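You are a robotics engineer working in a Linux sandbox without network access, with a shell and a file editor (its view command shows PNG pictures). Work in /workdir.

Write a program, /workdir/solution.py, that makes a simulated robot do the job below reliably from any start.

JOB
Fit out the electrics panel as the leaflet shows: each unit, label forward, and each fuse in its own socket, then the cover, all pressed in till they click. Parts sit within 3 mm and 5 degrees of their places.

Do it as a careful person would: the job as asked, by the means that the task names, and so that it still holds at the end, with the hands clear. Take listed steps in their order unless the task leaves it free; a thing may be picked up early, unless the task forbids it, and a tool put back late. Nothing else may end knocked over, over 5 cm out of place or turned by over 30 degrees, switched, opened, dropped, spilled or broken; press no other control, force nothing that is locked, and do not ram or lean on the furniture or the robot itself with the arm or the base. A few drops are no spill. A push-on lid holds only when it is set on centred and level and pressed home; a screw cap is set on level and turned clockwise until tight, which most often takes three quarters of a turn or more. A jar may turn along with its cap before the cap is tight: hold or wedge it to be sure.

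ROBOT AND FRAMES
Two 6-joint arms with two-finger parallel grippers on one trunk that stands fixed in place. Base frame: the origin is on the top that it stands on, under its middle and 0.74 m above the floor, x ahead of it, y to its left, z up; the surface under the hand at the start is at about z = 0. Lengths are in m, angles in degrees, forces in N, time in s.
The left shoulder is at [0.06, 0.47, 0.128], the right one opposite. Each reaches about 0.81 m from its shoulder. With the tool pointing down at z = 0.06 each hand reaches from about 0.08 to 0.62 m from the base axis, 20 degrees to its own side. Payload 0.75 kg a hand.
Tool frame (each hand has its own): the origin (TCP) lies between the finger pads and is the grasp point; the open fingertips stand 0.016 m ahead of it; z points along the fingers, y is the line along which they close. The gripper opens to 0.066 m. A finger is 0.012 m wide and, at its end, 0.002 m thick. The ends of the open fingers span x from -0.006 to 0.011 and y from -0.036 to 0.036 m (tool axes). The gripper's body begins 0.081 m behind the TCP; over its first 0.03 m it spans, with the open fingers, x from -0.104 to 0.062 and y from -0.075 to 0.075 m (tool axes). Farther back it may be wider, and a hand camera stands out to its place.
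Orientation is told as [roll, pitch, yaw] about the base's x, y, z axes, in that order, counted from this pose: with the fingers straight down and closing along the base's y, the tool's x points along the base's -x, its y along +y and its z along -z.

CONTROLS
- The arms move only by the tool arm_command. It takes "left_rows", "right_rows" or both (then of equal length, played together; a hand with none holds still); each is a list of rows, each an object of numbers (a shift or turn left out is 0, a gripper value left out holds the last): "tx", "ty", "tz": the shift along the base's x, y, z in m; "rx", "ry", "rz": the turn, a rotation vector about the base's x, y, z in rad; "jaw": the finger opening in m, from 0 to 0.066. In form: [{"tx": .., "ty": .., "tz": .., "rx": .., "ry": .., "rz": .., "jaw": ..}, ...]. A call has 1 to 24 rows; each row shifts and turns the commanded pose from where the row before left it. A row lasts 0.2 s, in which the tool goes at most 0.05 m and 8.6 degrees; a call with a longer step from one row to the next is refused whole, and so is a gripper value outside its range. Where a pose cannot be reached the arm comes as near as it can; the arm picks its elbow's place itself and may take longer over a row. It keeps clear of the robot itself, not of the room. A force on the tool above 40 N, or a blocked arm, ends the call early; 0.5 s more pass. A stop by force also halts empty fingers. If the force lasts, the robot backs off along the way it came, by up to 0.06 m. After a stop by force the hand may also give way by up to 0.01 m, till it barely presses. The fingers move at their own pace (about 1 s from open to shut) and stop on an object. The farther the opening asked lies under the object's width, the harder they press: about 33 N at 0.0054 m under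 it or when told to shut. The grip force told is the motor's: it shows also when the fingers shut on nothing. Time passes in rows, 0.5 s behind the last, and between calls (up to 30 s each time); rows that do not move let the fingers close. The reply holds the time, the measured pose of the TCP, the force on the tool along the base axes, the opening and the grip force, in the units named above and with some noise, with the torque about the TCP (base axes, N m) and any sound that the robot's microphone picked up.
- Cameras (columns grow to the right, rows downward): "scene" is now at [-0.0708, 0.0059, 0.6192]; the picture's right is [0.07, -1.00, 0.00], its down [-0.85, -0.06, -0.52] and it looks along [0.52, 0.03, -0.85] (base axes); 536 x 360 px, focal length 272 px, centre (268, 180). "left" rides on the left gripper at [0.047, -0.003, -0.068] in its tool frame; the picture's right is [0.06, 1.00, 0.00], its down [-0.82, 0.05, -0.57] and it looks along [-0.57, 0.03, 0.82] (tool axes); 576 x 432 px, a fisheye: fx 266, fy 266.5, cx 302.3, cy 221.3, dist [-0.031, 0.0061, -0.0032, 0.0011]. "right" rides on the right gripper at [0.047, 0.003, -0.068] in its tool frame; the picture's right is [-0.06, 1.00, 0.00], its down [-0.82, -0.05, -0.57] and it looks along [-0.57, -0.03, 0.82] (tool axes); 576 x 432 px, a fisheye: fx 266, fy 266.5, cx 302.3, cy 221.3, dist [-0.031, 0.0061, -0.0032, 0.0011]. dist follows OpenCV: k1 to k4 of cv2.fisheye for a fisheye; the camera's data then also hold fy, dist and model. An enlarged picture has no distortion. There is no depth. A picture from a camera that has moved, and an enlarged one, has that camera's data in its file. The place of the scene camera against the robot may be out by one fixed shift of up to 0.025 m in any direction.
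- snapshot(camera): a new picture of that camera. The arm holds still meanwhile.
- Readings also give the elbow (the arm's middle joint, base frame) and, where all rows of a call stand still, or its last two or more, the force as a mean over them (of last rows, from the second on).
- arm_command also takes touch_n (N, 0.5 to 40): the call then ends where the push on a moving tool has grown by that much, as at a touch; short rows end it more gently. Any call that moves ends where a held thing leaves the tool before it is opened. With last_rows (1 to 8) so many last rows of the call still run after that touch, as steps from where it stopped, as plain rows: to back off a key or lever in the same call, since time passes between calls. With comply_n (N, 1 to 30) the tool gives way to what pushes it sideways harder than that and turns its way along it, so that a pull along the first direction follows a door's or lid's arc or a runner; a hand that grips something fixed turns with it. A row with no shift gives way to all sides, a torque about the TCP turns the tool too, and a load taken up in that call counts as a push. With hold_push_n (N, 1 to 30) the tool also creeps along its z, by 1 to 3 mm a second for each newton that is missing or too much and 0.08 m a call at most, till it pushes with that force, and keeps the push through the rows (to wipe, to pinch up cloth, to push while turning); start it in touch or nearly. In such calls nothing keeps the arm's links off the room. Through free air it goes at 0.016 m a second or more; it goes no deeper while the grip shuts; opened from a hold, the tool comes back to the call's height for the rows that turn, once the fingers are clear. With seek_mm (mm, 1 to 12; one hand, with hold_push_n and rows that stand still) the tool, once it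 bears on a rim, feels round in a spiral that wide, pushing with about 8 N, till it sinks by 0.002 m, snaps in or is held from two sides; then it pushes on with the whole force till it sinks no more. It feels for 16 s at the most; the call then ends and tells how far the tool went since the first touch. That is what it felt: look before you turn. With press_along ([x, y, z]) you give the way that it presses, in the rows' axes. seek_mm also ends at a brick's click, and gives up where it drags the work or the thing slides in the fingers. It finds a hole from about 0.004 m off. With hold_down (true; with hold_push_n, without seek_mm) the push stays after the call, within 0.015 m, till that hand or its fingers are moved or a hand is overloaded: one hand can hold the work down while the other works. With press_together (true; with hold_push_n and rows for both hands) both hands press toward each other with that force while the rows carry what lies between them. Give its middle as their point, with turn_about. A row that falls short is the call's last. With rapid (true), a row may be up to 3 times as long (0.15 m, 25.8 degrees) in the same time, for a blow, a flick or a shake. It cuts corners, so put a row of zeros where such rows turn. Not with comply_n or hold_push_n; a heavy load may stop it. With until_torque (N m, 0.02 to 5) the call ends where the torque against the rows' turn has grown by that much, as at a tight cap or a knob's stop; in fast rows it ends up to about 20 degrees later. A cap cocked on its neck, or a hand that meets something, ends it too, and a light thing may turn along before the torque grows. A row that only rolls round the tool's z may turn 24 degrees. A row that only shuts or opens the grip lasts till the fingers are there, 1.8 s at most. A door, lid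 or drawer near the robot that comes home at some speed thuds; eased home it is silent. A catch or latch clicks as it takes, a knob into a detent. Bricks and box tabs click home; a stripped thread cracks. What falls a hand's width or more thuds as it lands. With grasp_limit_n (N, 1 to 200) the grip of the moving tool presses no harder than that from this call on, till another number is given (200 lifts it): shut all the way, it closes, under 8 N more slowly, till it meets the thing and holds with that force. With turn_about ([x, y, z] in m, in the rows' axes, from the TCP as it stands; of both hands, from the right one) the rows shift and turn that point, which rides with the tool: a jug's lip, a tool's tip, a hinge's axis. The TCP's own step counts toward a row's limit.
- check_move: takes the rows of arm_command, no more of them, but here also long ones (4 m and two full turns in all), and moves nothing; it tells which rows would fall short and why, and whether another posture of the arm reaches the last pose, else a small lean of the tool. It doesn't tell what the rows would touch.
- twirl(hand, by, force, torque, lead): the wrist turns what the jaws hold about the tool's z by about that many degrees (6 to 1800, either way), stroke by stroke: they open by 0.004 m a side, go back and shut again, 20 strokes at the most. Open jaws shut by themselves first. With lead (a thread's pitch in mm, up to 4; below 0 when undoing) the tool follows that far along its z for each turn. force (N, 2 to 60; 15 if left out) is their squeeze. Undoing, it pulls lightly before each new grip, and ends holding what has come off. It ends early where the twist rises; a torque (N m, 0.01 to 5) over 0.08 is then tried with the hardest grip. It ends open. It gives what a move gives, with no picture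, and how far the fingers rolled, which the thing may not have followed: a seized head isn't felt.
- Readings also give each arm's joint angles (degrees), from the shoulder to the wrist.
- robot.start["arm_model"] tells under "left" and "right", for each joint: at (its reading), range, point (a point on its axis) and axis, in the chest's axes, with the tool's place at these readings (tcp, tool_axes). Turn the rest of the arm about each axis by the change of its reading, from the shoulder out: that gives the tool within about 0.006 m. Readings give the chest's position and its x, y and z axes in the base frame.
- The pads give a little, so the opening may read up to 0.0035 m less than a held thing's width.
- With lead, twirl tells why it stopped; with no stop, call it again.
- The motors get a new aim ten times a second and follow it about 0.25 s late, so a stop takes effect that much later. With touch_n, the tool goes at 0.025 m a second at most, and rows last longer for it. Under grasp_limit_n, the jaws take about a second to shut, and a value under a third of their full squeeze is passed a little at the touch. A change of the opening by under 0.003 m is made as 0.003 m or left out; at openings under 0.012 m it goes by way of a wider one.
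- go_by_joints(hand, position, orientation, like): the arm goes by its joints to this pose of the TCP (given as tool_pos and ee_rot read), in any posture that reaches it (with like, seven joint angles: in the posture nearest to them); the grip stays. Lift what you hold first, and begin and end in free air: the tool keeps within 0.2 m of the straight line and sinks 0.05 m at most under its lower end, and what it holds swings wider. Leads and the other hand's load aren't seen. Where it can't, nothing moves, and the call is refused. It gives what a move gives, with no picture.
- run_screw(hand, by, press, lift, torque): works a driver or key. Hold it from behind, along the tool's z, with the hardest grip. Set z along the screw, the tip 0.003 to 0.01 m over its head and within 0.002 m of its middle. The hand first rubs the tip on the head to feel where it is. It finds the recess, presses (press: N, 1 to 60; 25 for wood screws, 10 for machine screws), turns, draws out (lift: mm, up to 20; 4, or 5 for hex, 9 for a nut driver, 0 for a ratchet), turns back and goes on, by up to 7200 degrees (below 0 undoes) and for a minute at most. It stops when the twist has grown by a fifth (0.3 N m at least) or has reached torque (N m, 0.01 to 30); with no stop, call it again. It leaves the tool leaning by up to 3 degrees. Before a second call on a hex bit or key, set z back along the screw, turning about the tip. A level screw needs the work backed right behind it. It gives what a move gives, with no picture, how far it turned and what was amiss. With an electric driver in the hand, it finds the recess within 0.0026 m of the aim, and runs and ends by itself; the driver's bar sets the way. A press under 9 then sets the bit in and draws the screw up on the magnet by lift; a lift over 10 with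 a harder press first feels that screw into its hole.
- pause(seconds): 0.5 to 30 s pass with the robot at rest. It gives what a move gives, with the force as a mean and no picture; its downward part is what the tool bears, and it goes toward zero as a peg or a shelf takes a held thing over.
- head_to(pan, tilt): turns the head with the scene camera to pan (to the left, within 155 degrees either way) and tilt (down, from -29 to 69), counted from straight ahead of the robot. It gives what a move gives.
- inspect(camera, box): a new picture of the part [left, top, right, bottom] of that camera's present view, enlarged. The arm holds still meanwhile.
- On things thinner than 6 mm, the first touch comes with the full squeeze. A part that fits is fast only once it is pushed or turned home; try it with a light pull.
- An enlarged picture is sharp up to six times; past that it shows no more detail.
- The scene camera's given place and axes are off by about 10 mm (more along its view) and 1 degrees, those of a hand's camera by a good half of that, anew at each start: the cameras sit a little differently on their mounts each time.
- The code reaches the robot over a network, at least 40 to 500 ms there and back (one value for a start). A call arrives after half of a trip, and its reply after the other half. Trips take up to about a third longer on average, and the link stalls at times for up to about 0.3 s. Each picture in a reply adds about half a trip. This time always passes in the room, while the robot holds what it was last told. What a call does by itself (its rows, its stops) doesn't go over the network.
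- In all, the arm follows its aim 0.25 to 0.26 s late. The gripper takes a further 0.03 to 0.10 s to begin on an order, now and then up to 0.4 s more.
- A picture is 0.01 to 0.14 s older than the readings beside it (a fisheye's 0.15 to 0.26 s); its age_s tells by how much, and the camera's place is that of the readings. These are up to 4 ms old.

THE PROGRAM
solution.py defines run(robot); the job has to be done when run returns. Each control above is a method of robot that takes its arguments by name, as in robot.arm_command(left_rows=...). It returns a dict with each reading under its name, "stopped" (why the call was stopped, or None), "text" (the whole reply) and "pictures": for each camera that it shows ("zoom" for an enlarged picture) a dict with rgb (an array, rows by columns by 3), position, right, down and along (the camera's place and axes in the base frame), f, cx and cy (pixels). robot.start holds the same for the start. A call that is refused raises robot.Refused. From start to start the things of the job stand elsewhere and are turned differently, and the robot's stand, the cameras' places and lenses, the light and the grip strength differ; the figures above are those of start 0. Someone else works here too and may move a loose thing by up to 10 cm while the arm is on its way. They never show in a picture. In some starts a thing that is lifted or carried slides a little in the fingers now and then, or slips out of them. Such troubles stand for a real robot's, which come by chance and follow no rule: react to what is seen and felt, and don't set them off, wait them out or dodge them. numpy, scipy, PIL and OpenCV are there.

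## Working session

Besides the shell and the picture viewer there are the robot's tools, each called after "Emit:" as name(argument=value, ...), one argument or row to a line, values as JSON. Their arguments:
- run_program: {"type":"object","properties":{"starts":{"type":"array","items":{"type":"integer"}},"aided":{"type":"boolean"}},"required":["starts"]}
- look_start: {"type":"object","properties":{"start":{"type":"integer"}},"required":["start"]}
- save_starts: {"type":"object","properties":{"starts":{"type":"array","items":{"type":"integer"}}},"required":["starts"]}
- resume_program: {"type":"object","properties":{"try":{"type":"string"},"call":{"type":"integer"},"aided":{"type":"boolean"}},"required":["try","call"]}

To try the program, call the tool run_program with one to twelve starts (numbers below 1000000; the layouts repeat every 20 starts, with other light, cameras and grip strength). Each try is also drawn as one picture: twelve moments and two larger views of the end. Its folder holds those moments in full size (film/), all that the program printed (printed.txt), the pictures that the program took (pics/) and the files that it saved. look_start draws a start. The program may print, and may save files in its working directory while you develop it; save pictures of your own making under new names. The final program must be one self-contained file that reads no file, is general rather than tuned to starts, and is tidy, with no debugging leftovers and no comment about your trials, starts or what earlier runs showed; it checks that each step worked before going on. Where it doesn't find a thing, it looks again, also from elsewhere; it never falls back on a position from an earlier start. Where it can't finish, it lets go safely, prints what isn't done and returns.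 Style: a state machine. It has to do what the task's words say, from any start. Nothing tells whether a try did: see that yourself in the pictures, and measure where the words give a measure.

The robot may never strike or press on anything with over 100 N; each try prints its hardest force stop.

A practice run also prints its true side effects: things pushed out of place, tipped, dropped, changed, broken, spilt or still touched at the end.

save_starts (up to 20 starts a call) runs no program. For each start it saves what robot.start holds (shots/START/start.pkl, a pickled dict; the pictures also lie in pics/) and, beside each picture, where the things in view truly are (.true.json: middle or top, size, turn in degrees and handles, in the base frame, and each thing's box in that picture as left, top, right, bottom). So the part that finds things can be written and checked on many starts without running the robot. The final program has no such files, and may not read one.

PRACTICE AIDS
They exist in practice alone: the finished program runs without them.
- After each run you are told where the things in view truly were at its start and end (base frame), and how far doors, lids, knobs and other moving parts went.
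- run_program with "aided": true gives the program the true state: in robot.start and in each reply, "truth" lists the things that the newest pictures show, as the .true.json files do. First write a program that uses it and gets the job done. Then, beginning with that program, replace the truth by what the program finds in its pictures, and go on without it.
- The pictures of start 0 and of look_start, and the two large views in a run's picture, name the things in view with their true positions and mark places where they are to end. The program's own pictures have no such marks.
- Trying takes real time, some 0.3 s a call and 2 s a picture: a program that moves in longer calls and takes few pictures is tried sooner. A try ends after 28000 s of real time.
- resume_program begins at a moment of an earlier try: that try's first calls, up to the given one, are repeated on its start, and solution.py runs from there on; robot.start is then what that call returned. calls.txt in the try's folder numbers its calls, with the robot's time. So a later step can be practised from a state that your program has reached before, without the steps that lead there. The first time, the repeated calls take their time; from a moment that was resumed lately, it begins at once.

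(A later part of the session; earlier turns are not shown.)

```bash
cd /workdir; ls -la . src dev runs | head -150; wc -l src/*.py dev/*.py
```

```text
.:
total 48
drwxr-xr-x 10 agent agent 4096 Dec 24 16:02 .
drwxr-xr-x 22 root  root  4096 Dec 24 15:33 ..
drwxr-xr-x  2 agent agent 4096 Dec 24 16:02 __pycache__
drwxr-xr-x  3 agent agent 4096 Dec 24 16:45 dev
-rw-r--r--  1 agent agent  835 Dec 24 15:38 mont.py
drwxr-xr-x  2 agent agent 4096 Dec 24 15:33 pics
drwxr-xr-x 45 agent agent 4096 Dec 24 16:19 runs
drwxr-xr-x 22 agent agent 4096 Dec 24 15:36 shots
-rw-r--r--  1 agent agent 2717 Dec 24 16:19 solution.py
drwxr-xr-x  2 agent agent 4096 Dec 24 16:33 src
drwxr-xr-x  3 agent agent 4096 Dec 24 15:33 start0
drwxr-xr-x  2 agent agent 4096 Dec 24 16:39 tmp

dev:
total 100
drwxr-xr-x  3 agent agent 4096 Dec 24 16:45 .
drwxr-xr-x 10 agent agent 4096 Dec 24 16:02 ..
drwxr-xr-x  2 agent agent 4096 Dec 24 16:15 __pycache__
-rw-r--r--  1 agent agent 3007 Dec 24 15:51 ba.py
-rw-r--r--  1 agent agent 2717 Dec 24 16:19 collect1.py
-rw-r--r--  1 agent agent 1157 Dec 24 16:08 core.py
-rw-r--r--  1 agent agent  556 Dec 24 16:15 data.py
-rw-r--r--  1 agent agent 3623 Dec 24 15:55 lib0.py
-rw-r--r--  1 agent agent 2921 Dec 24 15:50 panelfit.py
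-rw-r--r--  1 agent agent 2957 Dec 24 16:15 setup0.py
-rw-r--r--  1 agent agent  949 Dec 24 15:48 t1.py
-rw-r--r--  1 agent agent 1512 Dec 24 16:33 t10.py
-rw-r--r--  1 agent agent 2457 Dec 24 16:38 t11.py
-rw-r--r--  1 agent agent 1297 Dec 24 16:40 t12.py
-rw-r--r--  1 agent agent  291 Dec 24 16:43 t13.py
-rw-r--r--  1 agent agent 1996 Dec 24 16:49 t14.py
-rw-r--r--  1 agent agent  832 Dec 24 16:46 t15.py
-rw-r--r--  1 agent agent 1531 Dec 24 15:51 t2.py
-rw-r--r--  1 agent agent  425 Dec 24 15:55 t3.py
-rw-r--r--  1 agent agent 2981 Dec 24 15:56 t4.py
-rw-r--r--  1 agent agent 2057 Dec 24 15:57 t5.py
-rw-r--r--  1 agent agent 2666 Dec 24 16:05 t6.py
-rw-r--r--  1 agent agent 3382 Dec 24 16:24 t7.py
-rw-r--r--  1 agent agent  760 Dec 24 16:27 t8.py
-rw-r--r--  1 agent agent  858 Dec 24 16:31 t9.py

runs:
total 180
drwxr-xr-x 45 agent agent 4096 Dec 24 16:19 .
drwxr-xr-x 10 agent agent 4096 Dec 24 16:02 ..
drwxr-xr-x  4 agent agent 4096 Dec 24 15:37 002_start0
drwxr-xr-x  4 agent agent 4096 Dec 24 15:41 003_start0
drwxr-xr-x  4 agent agent 4096 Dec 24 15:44 004_start0
drwxr-xr-x  4 agent agent 4096 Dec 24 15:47 005_start0
drwxr-xr-x  4 agent agent 4096 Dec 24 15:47 005_start2
drwxr-xr-x  4 agent agent 4096 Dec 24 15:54 006_start0
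drwxr-xr-x  4 agent agent 4096 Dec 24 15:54 006_start1
drwxr-xr-x  4 agent agent 4096 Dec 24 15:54 006_start10
drwxr-xr-x  4 agent agent 4096 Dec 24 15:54 006_start13
drwxr-xr-x  4 agent agent 4096 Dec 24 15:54 006_start3
drwxr-xr-x  4 agent agent 4096 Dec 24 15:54 006_start4
drwxr-xr-x  4 agent agent 4096 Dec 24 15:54 006_start5
drwxr-xr-x  4 agent agent 4096 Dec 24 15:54 006_start7
drwxr-xr-x  4 agent agent 4096 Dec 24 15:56 007_start0
drwxr-xr-x  4 agent agent 4096 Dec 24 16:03 008_start0
drwxr-xr-x  4 agent agent 4096 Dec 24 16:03 008_start21
drwxr-xr-x  4 agent agent 4096 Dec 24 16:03 008_start42
drwxr-xr-x  4 agent agent 4096 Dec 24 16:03 008_start63
drwxr-xr-x  4 agent agent 4096 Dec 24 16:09 009_start0
drwxr-xr-x  4 agent agent 4096 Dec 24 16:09 009_start4
drwxr-xr-x  4 agent agent 4096 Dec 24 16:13 010_start0
drwxr-xr-x  4 agent agent 4096 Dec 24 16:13 010_start4
drwxr-xr-x  4 agent agent 4096 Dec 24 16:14 011_start21
drwxr-xr-x  4 agent agent 4096 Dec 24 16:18 012_start101
drwxr-xr-x  4 agent agent 4096 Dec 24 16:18 012_start102
drwxr-xr-x  4 agent agent 4096 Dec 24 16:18 012_start103
drwxr-xr-x  4 agent agent 4096 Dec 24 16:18 012_start105
drwxr-xr-x  4 agent agent 4096 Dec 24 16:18 012_start106
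drwxr-xr-x  4 agent agent 4096 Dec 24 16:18 012_start107
drwxr-xr-x  4 agent agent 4096 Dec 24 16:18 012_start108
drwxr-xr-x  4 agent agent 4096 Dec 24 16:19 012_start109
drwxr-xr-x  4 agent agent 4096 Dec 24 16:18 012_start110
drwxr-xr-x  4 agent agent 4096 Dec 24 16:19 012_start111
drwxr-xr-x  4 agent agent 4096 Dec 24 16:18 012_start112
drwxr-xr-x  4 agent agent 4096 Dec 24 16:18 012_start113
drwxr-xr-x  4 agent agent 4096 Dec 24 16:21 013_start100
drwxr-xr-x  4 agent agent 4096 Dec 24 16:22 013_start113
drwxr-xr-x  4 agent agent 4096 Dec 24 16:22 013_start114
drwxr-xr-x  4 agent agent 4096 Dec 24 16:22 013_start115
drwxr-xr-x  4 agent agent 4096 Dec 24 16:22 013_start116
drwxr-xr-x  4 agent agent 4096 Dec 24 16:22 013_start117
drwxr-xr-x  4 agent agent 4096 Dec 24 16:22 013_start118
drwxr-xr-x  4 agent agent 4096 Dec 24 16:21 013_start119

src:
total 80
drwxr-xr-x  2 agent agent  4096 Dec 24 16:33 .
drwxr-xr-x 10 agent agent  4096 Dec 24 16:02 ..
-rw-r--r--  1 agent agent  2293 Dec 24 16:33 a_head.py
-rw-r--r--  1 agent agent  5718 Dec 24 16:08 b_shape.py
-rw-r--r--  1 agent agent  4553 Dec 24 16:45 c_models.py
-rw-r--r--  1 agent agent  3189 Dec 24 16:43 c_parts.py
-rw-r--r--  1 agent agent 11370 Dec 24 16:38 d_vision.py
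-rw-r--r--  1 agent agent 13194 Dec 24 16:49 d_vision2.py
-rw-r--r--  1 agent agent  3093 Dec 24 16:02 e_kinematics.py
-rw-r--r--  1 agent agent 11491 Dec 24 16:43 f_robot.py
-rw-r--r--  1 agent agent  2737 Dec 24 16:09 g_paths.py
   91 src/a_head.py
  117 src/b_shape.py
   78 src/c_models.py
   57 src/c_parts.py
  216 src/d_vision.py
  255 src/d_vision2.py
   69 src/e_kinematics.py
  223 src/f_robot.py
   58 src/g_paths.py
   53 dev/ba.py
   42 dev/collect1.py
   21 dev/core.py
   10 dev/data.py
   73 dev/lib0.py
   50 dev/panelfit.py
   50 dev/setup0.py
   16 dev/t1.py
   26 dev/t10.py
   31 dev/t11.py
   19 dev/t12.py
    9 dev/t13.py
   27 dev/t14.py
   13 dev/t15.py
   26 dev/t2.py
    7 dev/t3.py
   50 dev/t4.py
   36 dev/t5.py
   53 dev/t6.py
   43 dev/t7.py
   15 dev/t8.py
    8 dev/t9.py
 1842 total
```

```bash
cd /workdir; cat src/a_head.py src/b_shape.py src/c_models.py src/c_parts.py
```

```text
"""Fits out the electrics panel: four units, three fuses and the fuse cover.

Cameras and parts are located by fitting solid models to the edges in enlarged pictures. The world
frame is that of the panel: origin on the table under its middle, x away from its labelled front.
"""
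import functools
import itertools

import cv2
import numpy as np
from scipy.optimize import least_squares
from scipy.sparse import csr_matrix
from scipy.spatial import ConvexHull
from scipy.spatial.transform import Rotation

MM = 0.001
DEG = np.pi / 180
EX, EY, EZ = np.eye(3)


# ---------------------------------------------------------------- rigid motions

def unit(v):
    v = np.asarray(v, float)
    return v / np.maximum(np.linalg.norm(v, axis=-1, keepdims=True), 1e-12)


def rot(vector):
    return cv2.Rodrigues(np.asarray(vector, float).reshape(3, 1))[0]


def rotvec(matrix):
    return Rotation.from_matrix(matrix[:3, :3]).as_rotvec()


def pose(rotation=None, place=(0, 0, 0)):
    T = np.eye(4)
    if rotation is not None:
        T[:3, :3] = rotation
    T[:3, 3] = place
    return T


def shift(x=0.0, y=0.0, z=0.0):
    return pose(None, (x, y, z))


def turn(axis, degrees):
    return pose(rot(np.asarray(axis) * degrees * DEG))


def inv(T):
    return pose(T[:3, :3].T, -T[:3, :3].T @ T[:3, 3])


def apply(T, points):
    return np.asarray(points) @ T[:3, :3].T + T[:3, 3]


def twist(x):
    """The motion of a shift x[:3] and a turn x[3:]."""
    return pose(rot(x[3:]), x[:3])


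def untwist(T):
    return np.r_[T[:3, 3], rotvec(T)]


def gap(A, B):
    """Distance (m) and angle (degrees) between two poses."""
    return np.linalg.norm(A[:3, 3] - B[:3, 3]), np.linalg.norm(rotvec(inv(A) @ B)) / DEG


def angle(a, b):
    return np.arccos(np.clip(unit(a) @ unit(b), -1, 1)) / DEG


def weights(shift_mm, turn_deg):
    """Information matrix of a pose known to these tolerances (one number or one for each axis)."""
    sigma = np.r_[np.broadcast_to(shift_mm, 3) * MM, np.broadcast_to(turn_deg, 3) * DEG]
    return np.diag(sigma ** -2.0)


def adjoint(T):
    """Takes a small motion told in frame T to the same motion told in T's parent frame."""
    R, p = T[:3, :3], T[:3, 3]
    A = np.zeros((6, 6))
    A[:3, :3] = A[3:, 3:] = R
    A[:3, 3:] = np.cross(p, R.T).T
    return A


# ---------------------------------------------------------------- solid models

class Solid:
    """A convex piece of a model: the hull of its corners (mm), in one colour."""

    def __init__(self, corners, colour, trust=1.0):
        self.corners = np.asarray(corners, float) * MM
        self.colour, self.trust = np.asarray(colour, float), trust
        hull = ConvexHull(self.corners)
        _, first, face = np.unique(np.round(hull.equations, 6) + 0.0, axis=0, return_index=True, return_inverse=True)
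        self.planes = hull.equations[first]
        face = face.ravel()
        self.edges = []
        for i, around in enumerate(hull.neighbors):
            for k, j in enumerate(around):
                if i < j and face[i] != face[j]:
                    a, b = self.corners[np.delete(hull.simplices[i], k)]
                    self.edges.append(np.r_[a, b, self.planes[face[i], :3], self.planes[face[j], :3], trust])


def prism(outline, z0, z1, colour, trust=1.0):
    return Solid([(x, y, z) for x, y in outline for z in (z0, z1)], colour, trust)


def box(x0, x1, y0, y1, z0, z1, colour, trust=1.0):
    return prism(itertools.product((x0, x1), (y0, y1)), z0, z1, colour, trust)


def rounded(x, y, half_x, half_y, radius, steps=4):
    """Outline of a rectangle with round corners, or of a circle."""
    points = []
    for quarter, (sx, sy) in enumerate(((1, 1), (-1, 1), (-1, -1), (1, -1))):
        for a in (quarter + np.linspace(0, 1, steps + 1)) * np.pi / 2:
            points.append((x + sx * (half_x - radius) + radius * np.cos(a),
                           y + sy * (half_y - radius) + radius * np.sin(a)))
    return np.unique(np.round(points, 9), axis=0)


class Shape:
    """A rigid body made of solids. Edges of solids with no trust only hide others."""

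    def __init__(self, solids):
        self.solids = solids
        self.planes = np.vstack([s.planes for s in solids]).astype(np.float32)
        counts = [len(s.planes) for s in solids]
        self.first = np.cumsum([0] + counts[:-1])
        self.owner = np.repeat(np.arange(len(solids)), counts)
        self.colours = np.array([s.colour for s in solids])
        self.corners = np.vstack([s.corners for s in solids])
        self.low, self.high = self.corners.min(0), self.corners.max(0)
        self.edges = np.array([e for s in solids for e in s.edges if s.trust > 0]).reshape(-1, 13)

    def dots(self):
        """Points along all edges, for telling how near another body is."""
        edges = np.array([e for s in self.solids for e in s.edges])
        dots = [np.linspace(e[:3], e[3:6], int(min(np.linalg.norm(e[3:6] - e[:3]) / 0.004, 30)) + 2) for e in edges]
        dots = np.vstack(dots)
        return dots[np.unique(np.round(dots / 0.001), axis=0, return_index=True)[1]]

    def cast(self, origin, rays):
        """For rays from one origin: the distance to the first hit (inf if none) and the plane hit."""
        depth, plane = np.full(len(rays), np.inf), np.zeros(len(rays), int)
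        with np.errstate(divide="ignore", invalid="ignore"):
            a, b = (self.low - 1e-5 - origin) / rays, (self.high + 1e-5 - origin) / rays
            near = np.flatnonzero(np.minimum(a, b).max(1) <= np.maximum(a, b).min(1))
            if len(near) == 0:
                return depth, plane
            height = self.planes[:, :3] @ origin.astype(np.float32) + self.planes[:, 3]
            slope = self.planes[:, :3] @ rays[near].T.astype(np.float32)
            t = -height[:, None] / slope
        entering = np.where(slope < 0, t, -np.inf)
        enter = np.maximum.reduceat(entering, self.first)
        leave = np.minimum.reduceat(np.where(slope > 0, t, np.inf), self.first)
        enter = np.where((enter <= leave) & (enter > 0), enter, np.inf)
        solid, column = enter.argmin(0), np.arange(len(near))
        depth[near] = enter[solid, column]
        plane[near] = np.where(self.owner[:, None] == solid, entering, -np.inf).argmax(0)
        return depth, plane

    def distance(self, points):
        """About how far each point lies outside the body; negative inside."""
        return np.maximum.reduceat(self.planes[:, :3] @ points.T.astype(np.float32) + self.planes[:, 3:], self.first).min(0)


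def clearance(body, others, enough):
    """The gap between a (shape, pose) pair and the nearest of the others, but no more than enough."""
    gap_left = enough
    for other in others:
        M = inv(other[1]) @ body[1]
        a, b = body[0], other[0]
        centre, half = apply(M, (a.low + a.high) / 2), np.abs(M[:3, :3]) @ (a.high - a.low) / 2
        if (np.abs(centre - (b.low + b.high) / 2) > half + (b.high - b.low) / 2 + gap_left).any():
            continue
        for dots, shape in ((apply(M, a.dots), b), (apply(inv(M), b.dots), a)):
            reach = max(gap_left, 0)
            dots = dots[((dots > shape.low - reach) & (dots < shape.high + reach)).all(1)]
            if len(dots):
                gap_left = min(gap_left, float(shape.distance(dots).min()))
    return gap_left


def trace(bodies, origin, rays):
    """Casts rays at (shape, pose) pairs. Gives the distance, body, colour and normal of each first hit."""
    depth, which = np.full(len(rays), np.inf), np.full(len(rays), -1)
    colour, normal = np.zeros((len(rays), 3)), np.zeros((len(rays), 3))
    for k, (shape, T) in enumerate(bodies):
        R = T[:3, :3]
        d, plane = shape.cast((origin - T[:3, 3]) @ R, rays @ R)
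        hit = d < depth
        plane = plane[hit]
        depth[hit], which[hit] = d[hit], k
        colour[hit] = shape.colours[shape.owner[plane]]
        normal[hit] = shape.planes[plane, :3] @ R.T
    return depth, which, colour, normal



# ---------------------------------------------------------------- the things in the room (mm)

WOOD, BROWN, GREY, SLATE, NAVY = (185, 150, 105), (115, 75, 45), (130, 130, 132), (85, 85, 90), (65, 88, 120)
IVORY, BLACK, RUBBER, PAPER = (225, 220, 208), (45, 45, 47), (38, 38, 40), (215, 210, 205)
RED, BLUE, YELLOW, ORANGE = (210, 60, 55), (60, 110, 210), (230, 200, 50), (225, 120, 50)
BOARD_TOP, DECK_TOP, SOCKET_TOP = 14, 40, 53
HERE = np.eye(4)


def collar(x, y, half_x, half_y, wall, z0, z1, colour, chamfer=0.0, slot=0.0):
    """Four walls round a hole, the front one with a slot for a key."""
    profile = [(0, z0), (0, z1), (wall, z0), (wall - chamfer, z1), (wall, z1 - chamfer)]
    sides = [((1, 1), (1, -1)), ((1, 1), (-1, 1)), ((1, -1), (-1, -1))] + ([] if slot else [((-1, 1), (-1, -1))])
    walls = [[(x + i * (half_x - d), y + j * (half_y - d), z) for d, z in profile for i, j in side] for side in sides]
    if slot:
        walls += [[(x - half_x + d, y + j * v, z) for d, z in profile for v in (slot, half_y - d)] for j in (1, -1)]
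    return [Solid(corners, colour) for corners in walls]


def slab(x, y, half_x, half_y, z0, z1, colour, trust=1.0):
    return box(x - half_x, x + half_x, y - half_y, y + half_y, z0, z1, colour, trust)


def make_panel():
    solids = [prism(rounded(0, 0, 70, 112, 8), BOARD_TOP, 23.8, NAVY), prism(rounded(0, 0, 61, 104, 5), 23, DECK_TOP, SLATE, 0),
              box(60, 71, -35, 98, 22, 38, BLACK, 0), slab(-22, -36, 16.5, 42.5, DECK_TOP, 44.7, BLACK, 0.5),
              prism(rounded(-22, -36, 14, 40, 2, 2), DECK_TOP, 51.9, BLACK, 0.5)]
    for x, y, half_x, half_y in ((30, 62, 10.5, 18.5), (30, -14, 11.5, 14.5), (30, -74, 12.5, 12.5), (-26, 68, 9, 11.5)):
        solids += collar(x, y, half_x, half_y, 3.2, DECK_TOP, SOCKET_TOP, IVORY, 1.2, 2.4)
    for y, colour in ((-10, RED), (-36, BLUE), (-62, YELLOW)):
        solids += [slab(-22, y, 10.4, 3.7, 51, 51.95, IVORY), slab(-48, y, 5.5, 9, DECK_TOP - 1, DECK_TOP + 0.1, colour)]
    return Shape(solids)


TABLE = (Shape([box(-600, 500, -750, 750, -40, 0, GREY, 0)]), HERE)
BOARD = (Shape([slab(0, 0, 139.6, 299.7, 0, BOARD_TOP - 0.4, WOOD)]), HERE)
PANEL = (make_panel(), HERE)
NESTS = [(Shape(collar(*nest, 5.2, BOARD_TOP - 0.4, 26.7, BROWN)), HERE)
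         for nest in ((60, 180, 16.1, 16.8), (-15, 245, 15.1, 17.1), (60, -205, 20.8, 15.1), (-25, -255, 13.8, 13.6))]
HOLDERS = [(Shape([slab(x, y, 12.8, 6.1, BOARD_TOP - 0.4, 25.9, BROWN)]), HERE) for x, y in ((-80, -160), (-15, 165), (-80, -205))]
FIXTURES = [TABLE, BOARD, PANEL] + NESTS + HOLDERS
STATION = Shape([solid for shape, _ in FIXTURES for solid in shape.solids])
LEAFLET = Shape([Solid([(x + d, y, z) for x, z in ((0, 0), (135, 265)) for y in (-210, 210) for d in (0, 3)], PAPER)])
MAST = Solid([(x, y, z) for x, z in ((-100, 0), (22, 0), (22, 130), (-10, 340), (-100, 340)) for y in (-22, 22)], BLACK, 0)
TRUNK = [Shape([MAST, prism(rounded(0, 0, 50, 50, 50, 3), 0, 20, BLACK, 0)])] + [
    Shape([prism(rounded(60, y, 112, 112, 66, 1), 0, 20, BLACK, 0), prism(rounded(60, y, 72, 72, 72, 3), 0, 110, BLACK, 0)])
    for y in (-470, 470)]


def finger_solids(opening):
    solids = []
    for side in (1, -1):
        tip = [(x, y, 16) for x in (-1.5, 8.5) for y in (-0.1, 1.5)] + [(x, y, -35) for x in (-20.6, 18.2) for y in (5.1, 24.6)]
        root = [(x, y, z) for x0, x1, z in ((-22, 19, -32), (-29, 31, -48), (-26, 28, -62), (-25, 20, -81))
                for x in (x0, x1) for y in (4.6 if z > -40 else 1.5, 25)]
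        for corners, trust in ((tip, 1), (root, 0)):
            solids.append(Solid([(x, side * (y + opening / 2), z) for x, y, z in corners], RUBBER, trust))
    return solids


@functools.lru_cache(maxsize=None)
def fingers_at(tenths):
    return Shape(finger_solids(tenths / 10))


def fingers(opening):
    """The two fingers in the tool frame at an opening in m."""
    return fingers_at(int(round(opening / MM * 10)))


PALM = Shape([box(-26, 26, -75, 75, -112, -81, RUBBER, 0), box(-35, 30, -38, 38, -150, -100, RUBBER, 0),
              box(20, 66, -16, 16, -95, -58, RUBBER, 0), box(-114, -58, -27, 27, -142, -92, RUBBER, 0),
              box(-75, -20, -18, 18, -148, -112, RUBBER, 0)])
# The upper arm, the two halves of the forearm and the wrist, each in the frame of the joint that it follows.
LINKS = {1: Shape([box(-25, 25, -32, 32, 0, 320, RUBBER, 0)]), 2: Shape([box(-25, 25, -32, 32, -25, 200, RUBBER, 0)]),
         3: Shape([box(-24, 24, -42, 42, 0, 118, RUBBER, 0)]), 4: Shape([box(-35, 35, -32, 32, -18, 65, RUBBER, 0)])}


ALLOY, CLEAR, STEEL, COBALT = (140, 140, 145), (140, 142, 144), (170, 170, 170), (65, 105, 190)


def bevelled(half_x, half_y, z0, z1, bevel, colour):
    return Solid([(i * (half_x - a), j * (half_y - b), z) for i in (1, -1) for j in (1, -1)
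                  for a, b, c in bevel * (1 - np.eye(3)) for z in (z0 + c, z1 - c)], colour)


def plug(half_x, half_y):
    """A plug with its key rib in front."""
    corners = [(i * (half_x - d), j * (half_y - d), z) for i in (1, -1) for j in (1, -1) for d, z in ((1, -0.2), (0, 0.8), (0, 12.5))]
    return [Solid(corners, IVORY), box(-half_x - 2.3, -half_x + 1, -1.5, 1.5, 1, 12.5, IVORY)]


def label(depth, half_y, z0, z1):
    return box(-depth - 0.15, -depth + 0.5, -half_y, half_y, z0, z1, PAPER)


class Part:
    """A thing to be fitted. Its frame lies in the middle of its underside, with z up and the label toward -x.

    half_size and heights give the body that the fingers may take (mm); folds is the number of turns about z
    in which that body looks the same.
    """

    def __init__(self, name, colour, solids, seat, half_size, heights, folds=2, keyed=False, travel=12):
        self.name, self.colour, self.shape, self.keyed = name, colour, Shape(solids), keyed
        self.seat, self.travel = shift(*np.array(seat) * MM), travel * MM
        self.half_size, self.heights = np.array(half_size) * MM, np.array(heights) * MM
        self.twins = [turn(EZ, 360 * k / folds) for k in range(folds)]
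        self.middle = (self.shape.low + self.shape.high) / 2
        self.radius = np.linalg.norm(self.shape.corners - self.middle, axis=1).max()
        self.clear = colour == CLEAR


def make_parts():
    fins = [slab(0, y, 12, 1.08, 12, 52, ALLOY, 1 if abs(y) > 20 else 0.4) for y in range(-21, 22, 6)]
    can = Solid([(x, y, z) for r, z in ((15, 12), (15, 42), (13, 44)) for x, y in rounded(0, 0, r, r, r, 7)], ORANGE)
    parts = [
        Part("ignition unit", COBALT, [bevelled(12, 28, 12, 56, 1.0, COBALT), label(12, 22, 28, 44)] + plug(7.1, 15.1),
             (30, 62, 41), (12, 28), (12, 56), keyed=True),
        Part("voltage regulator", ALLOY, fins + [slab(0, 0, 8, 21, 12, 52, ALLOY), label(12, 10, 30, 40)] + plug(8.1, 11.1),
             (30, -14, 41), (12, 22), (12, 52), keyed=True),
        Part("starter relay", BLACK, [bevelled(14, 14, 12, 40, 1.0, BLACK), label(14, 11.1, 22, 34.2)] + plug(9.1, 9.1),
             (30, -74, 41), (14, 14), (12, 40), 4, keyed=True),
        Part("flasher relay", ORANGE, [can] + plug(5.6, 8.1), (-26, 68, 41), (15, 15), (12, 44), 12, keyed=True)]
    for name, colour, y in (("red", RED, -10), ("blue", BLUE, -36), ("yellow", YELLOW, -62)):
        solids = [bevelled(9.5, 2.5, 6.5, 19.5, 0.4, colour), slab(0, 0, 7, 0.4, 0, 7, STEEL, 0.5)]
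        parts.append(Part(name + " fuse", colour, solids, (-22, y, 45.5), (9.5, 2.5), (6.5, 19.5), travel=6.5))
    walls = [slab(x, 0, 1, 42.5, 0, 24, CLEAR, 0) for x in (-15.5, 15.5)] + [slab(0, y, 16.5, 1, 0, 24, CLEAR, 0) for y in (-41.5, 41.5)]
    cover = Part("fuse cover", CLEAR, [slab(0, 0, 16.5, 42.5, 0, 24, CLEAR)], (-22, -36, 45), (16.5, 42.5), (0, 24), travel=7)
    return parts + [cover]


PARTS = make_parts()
```

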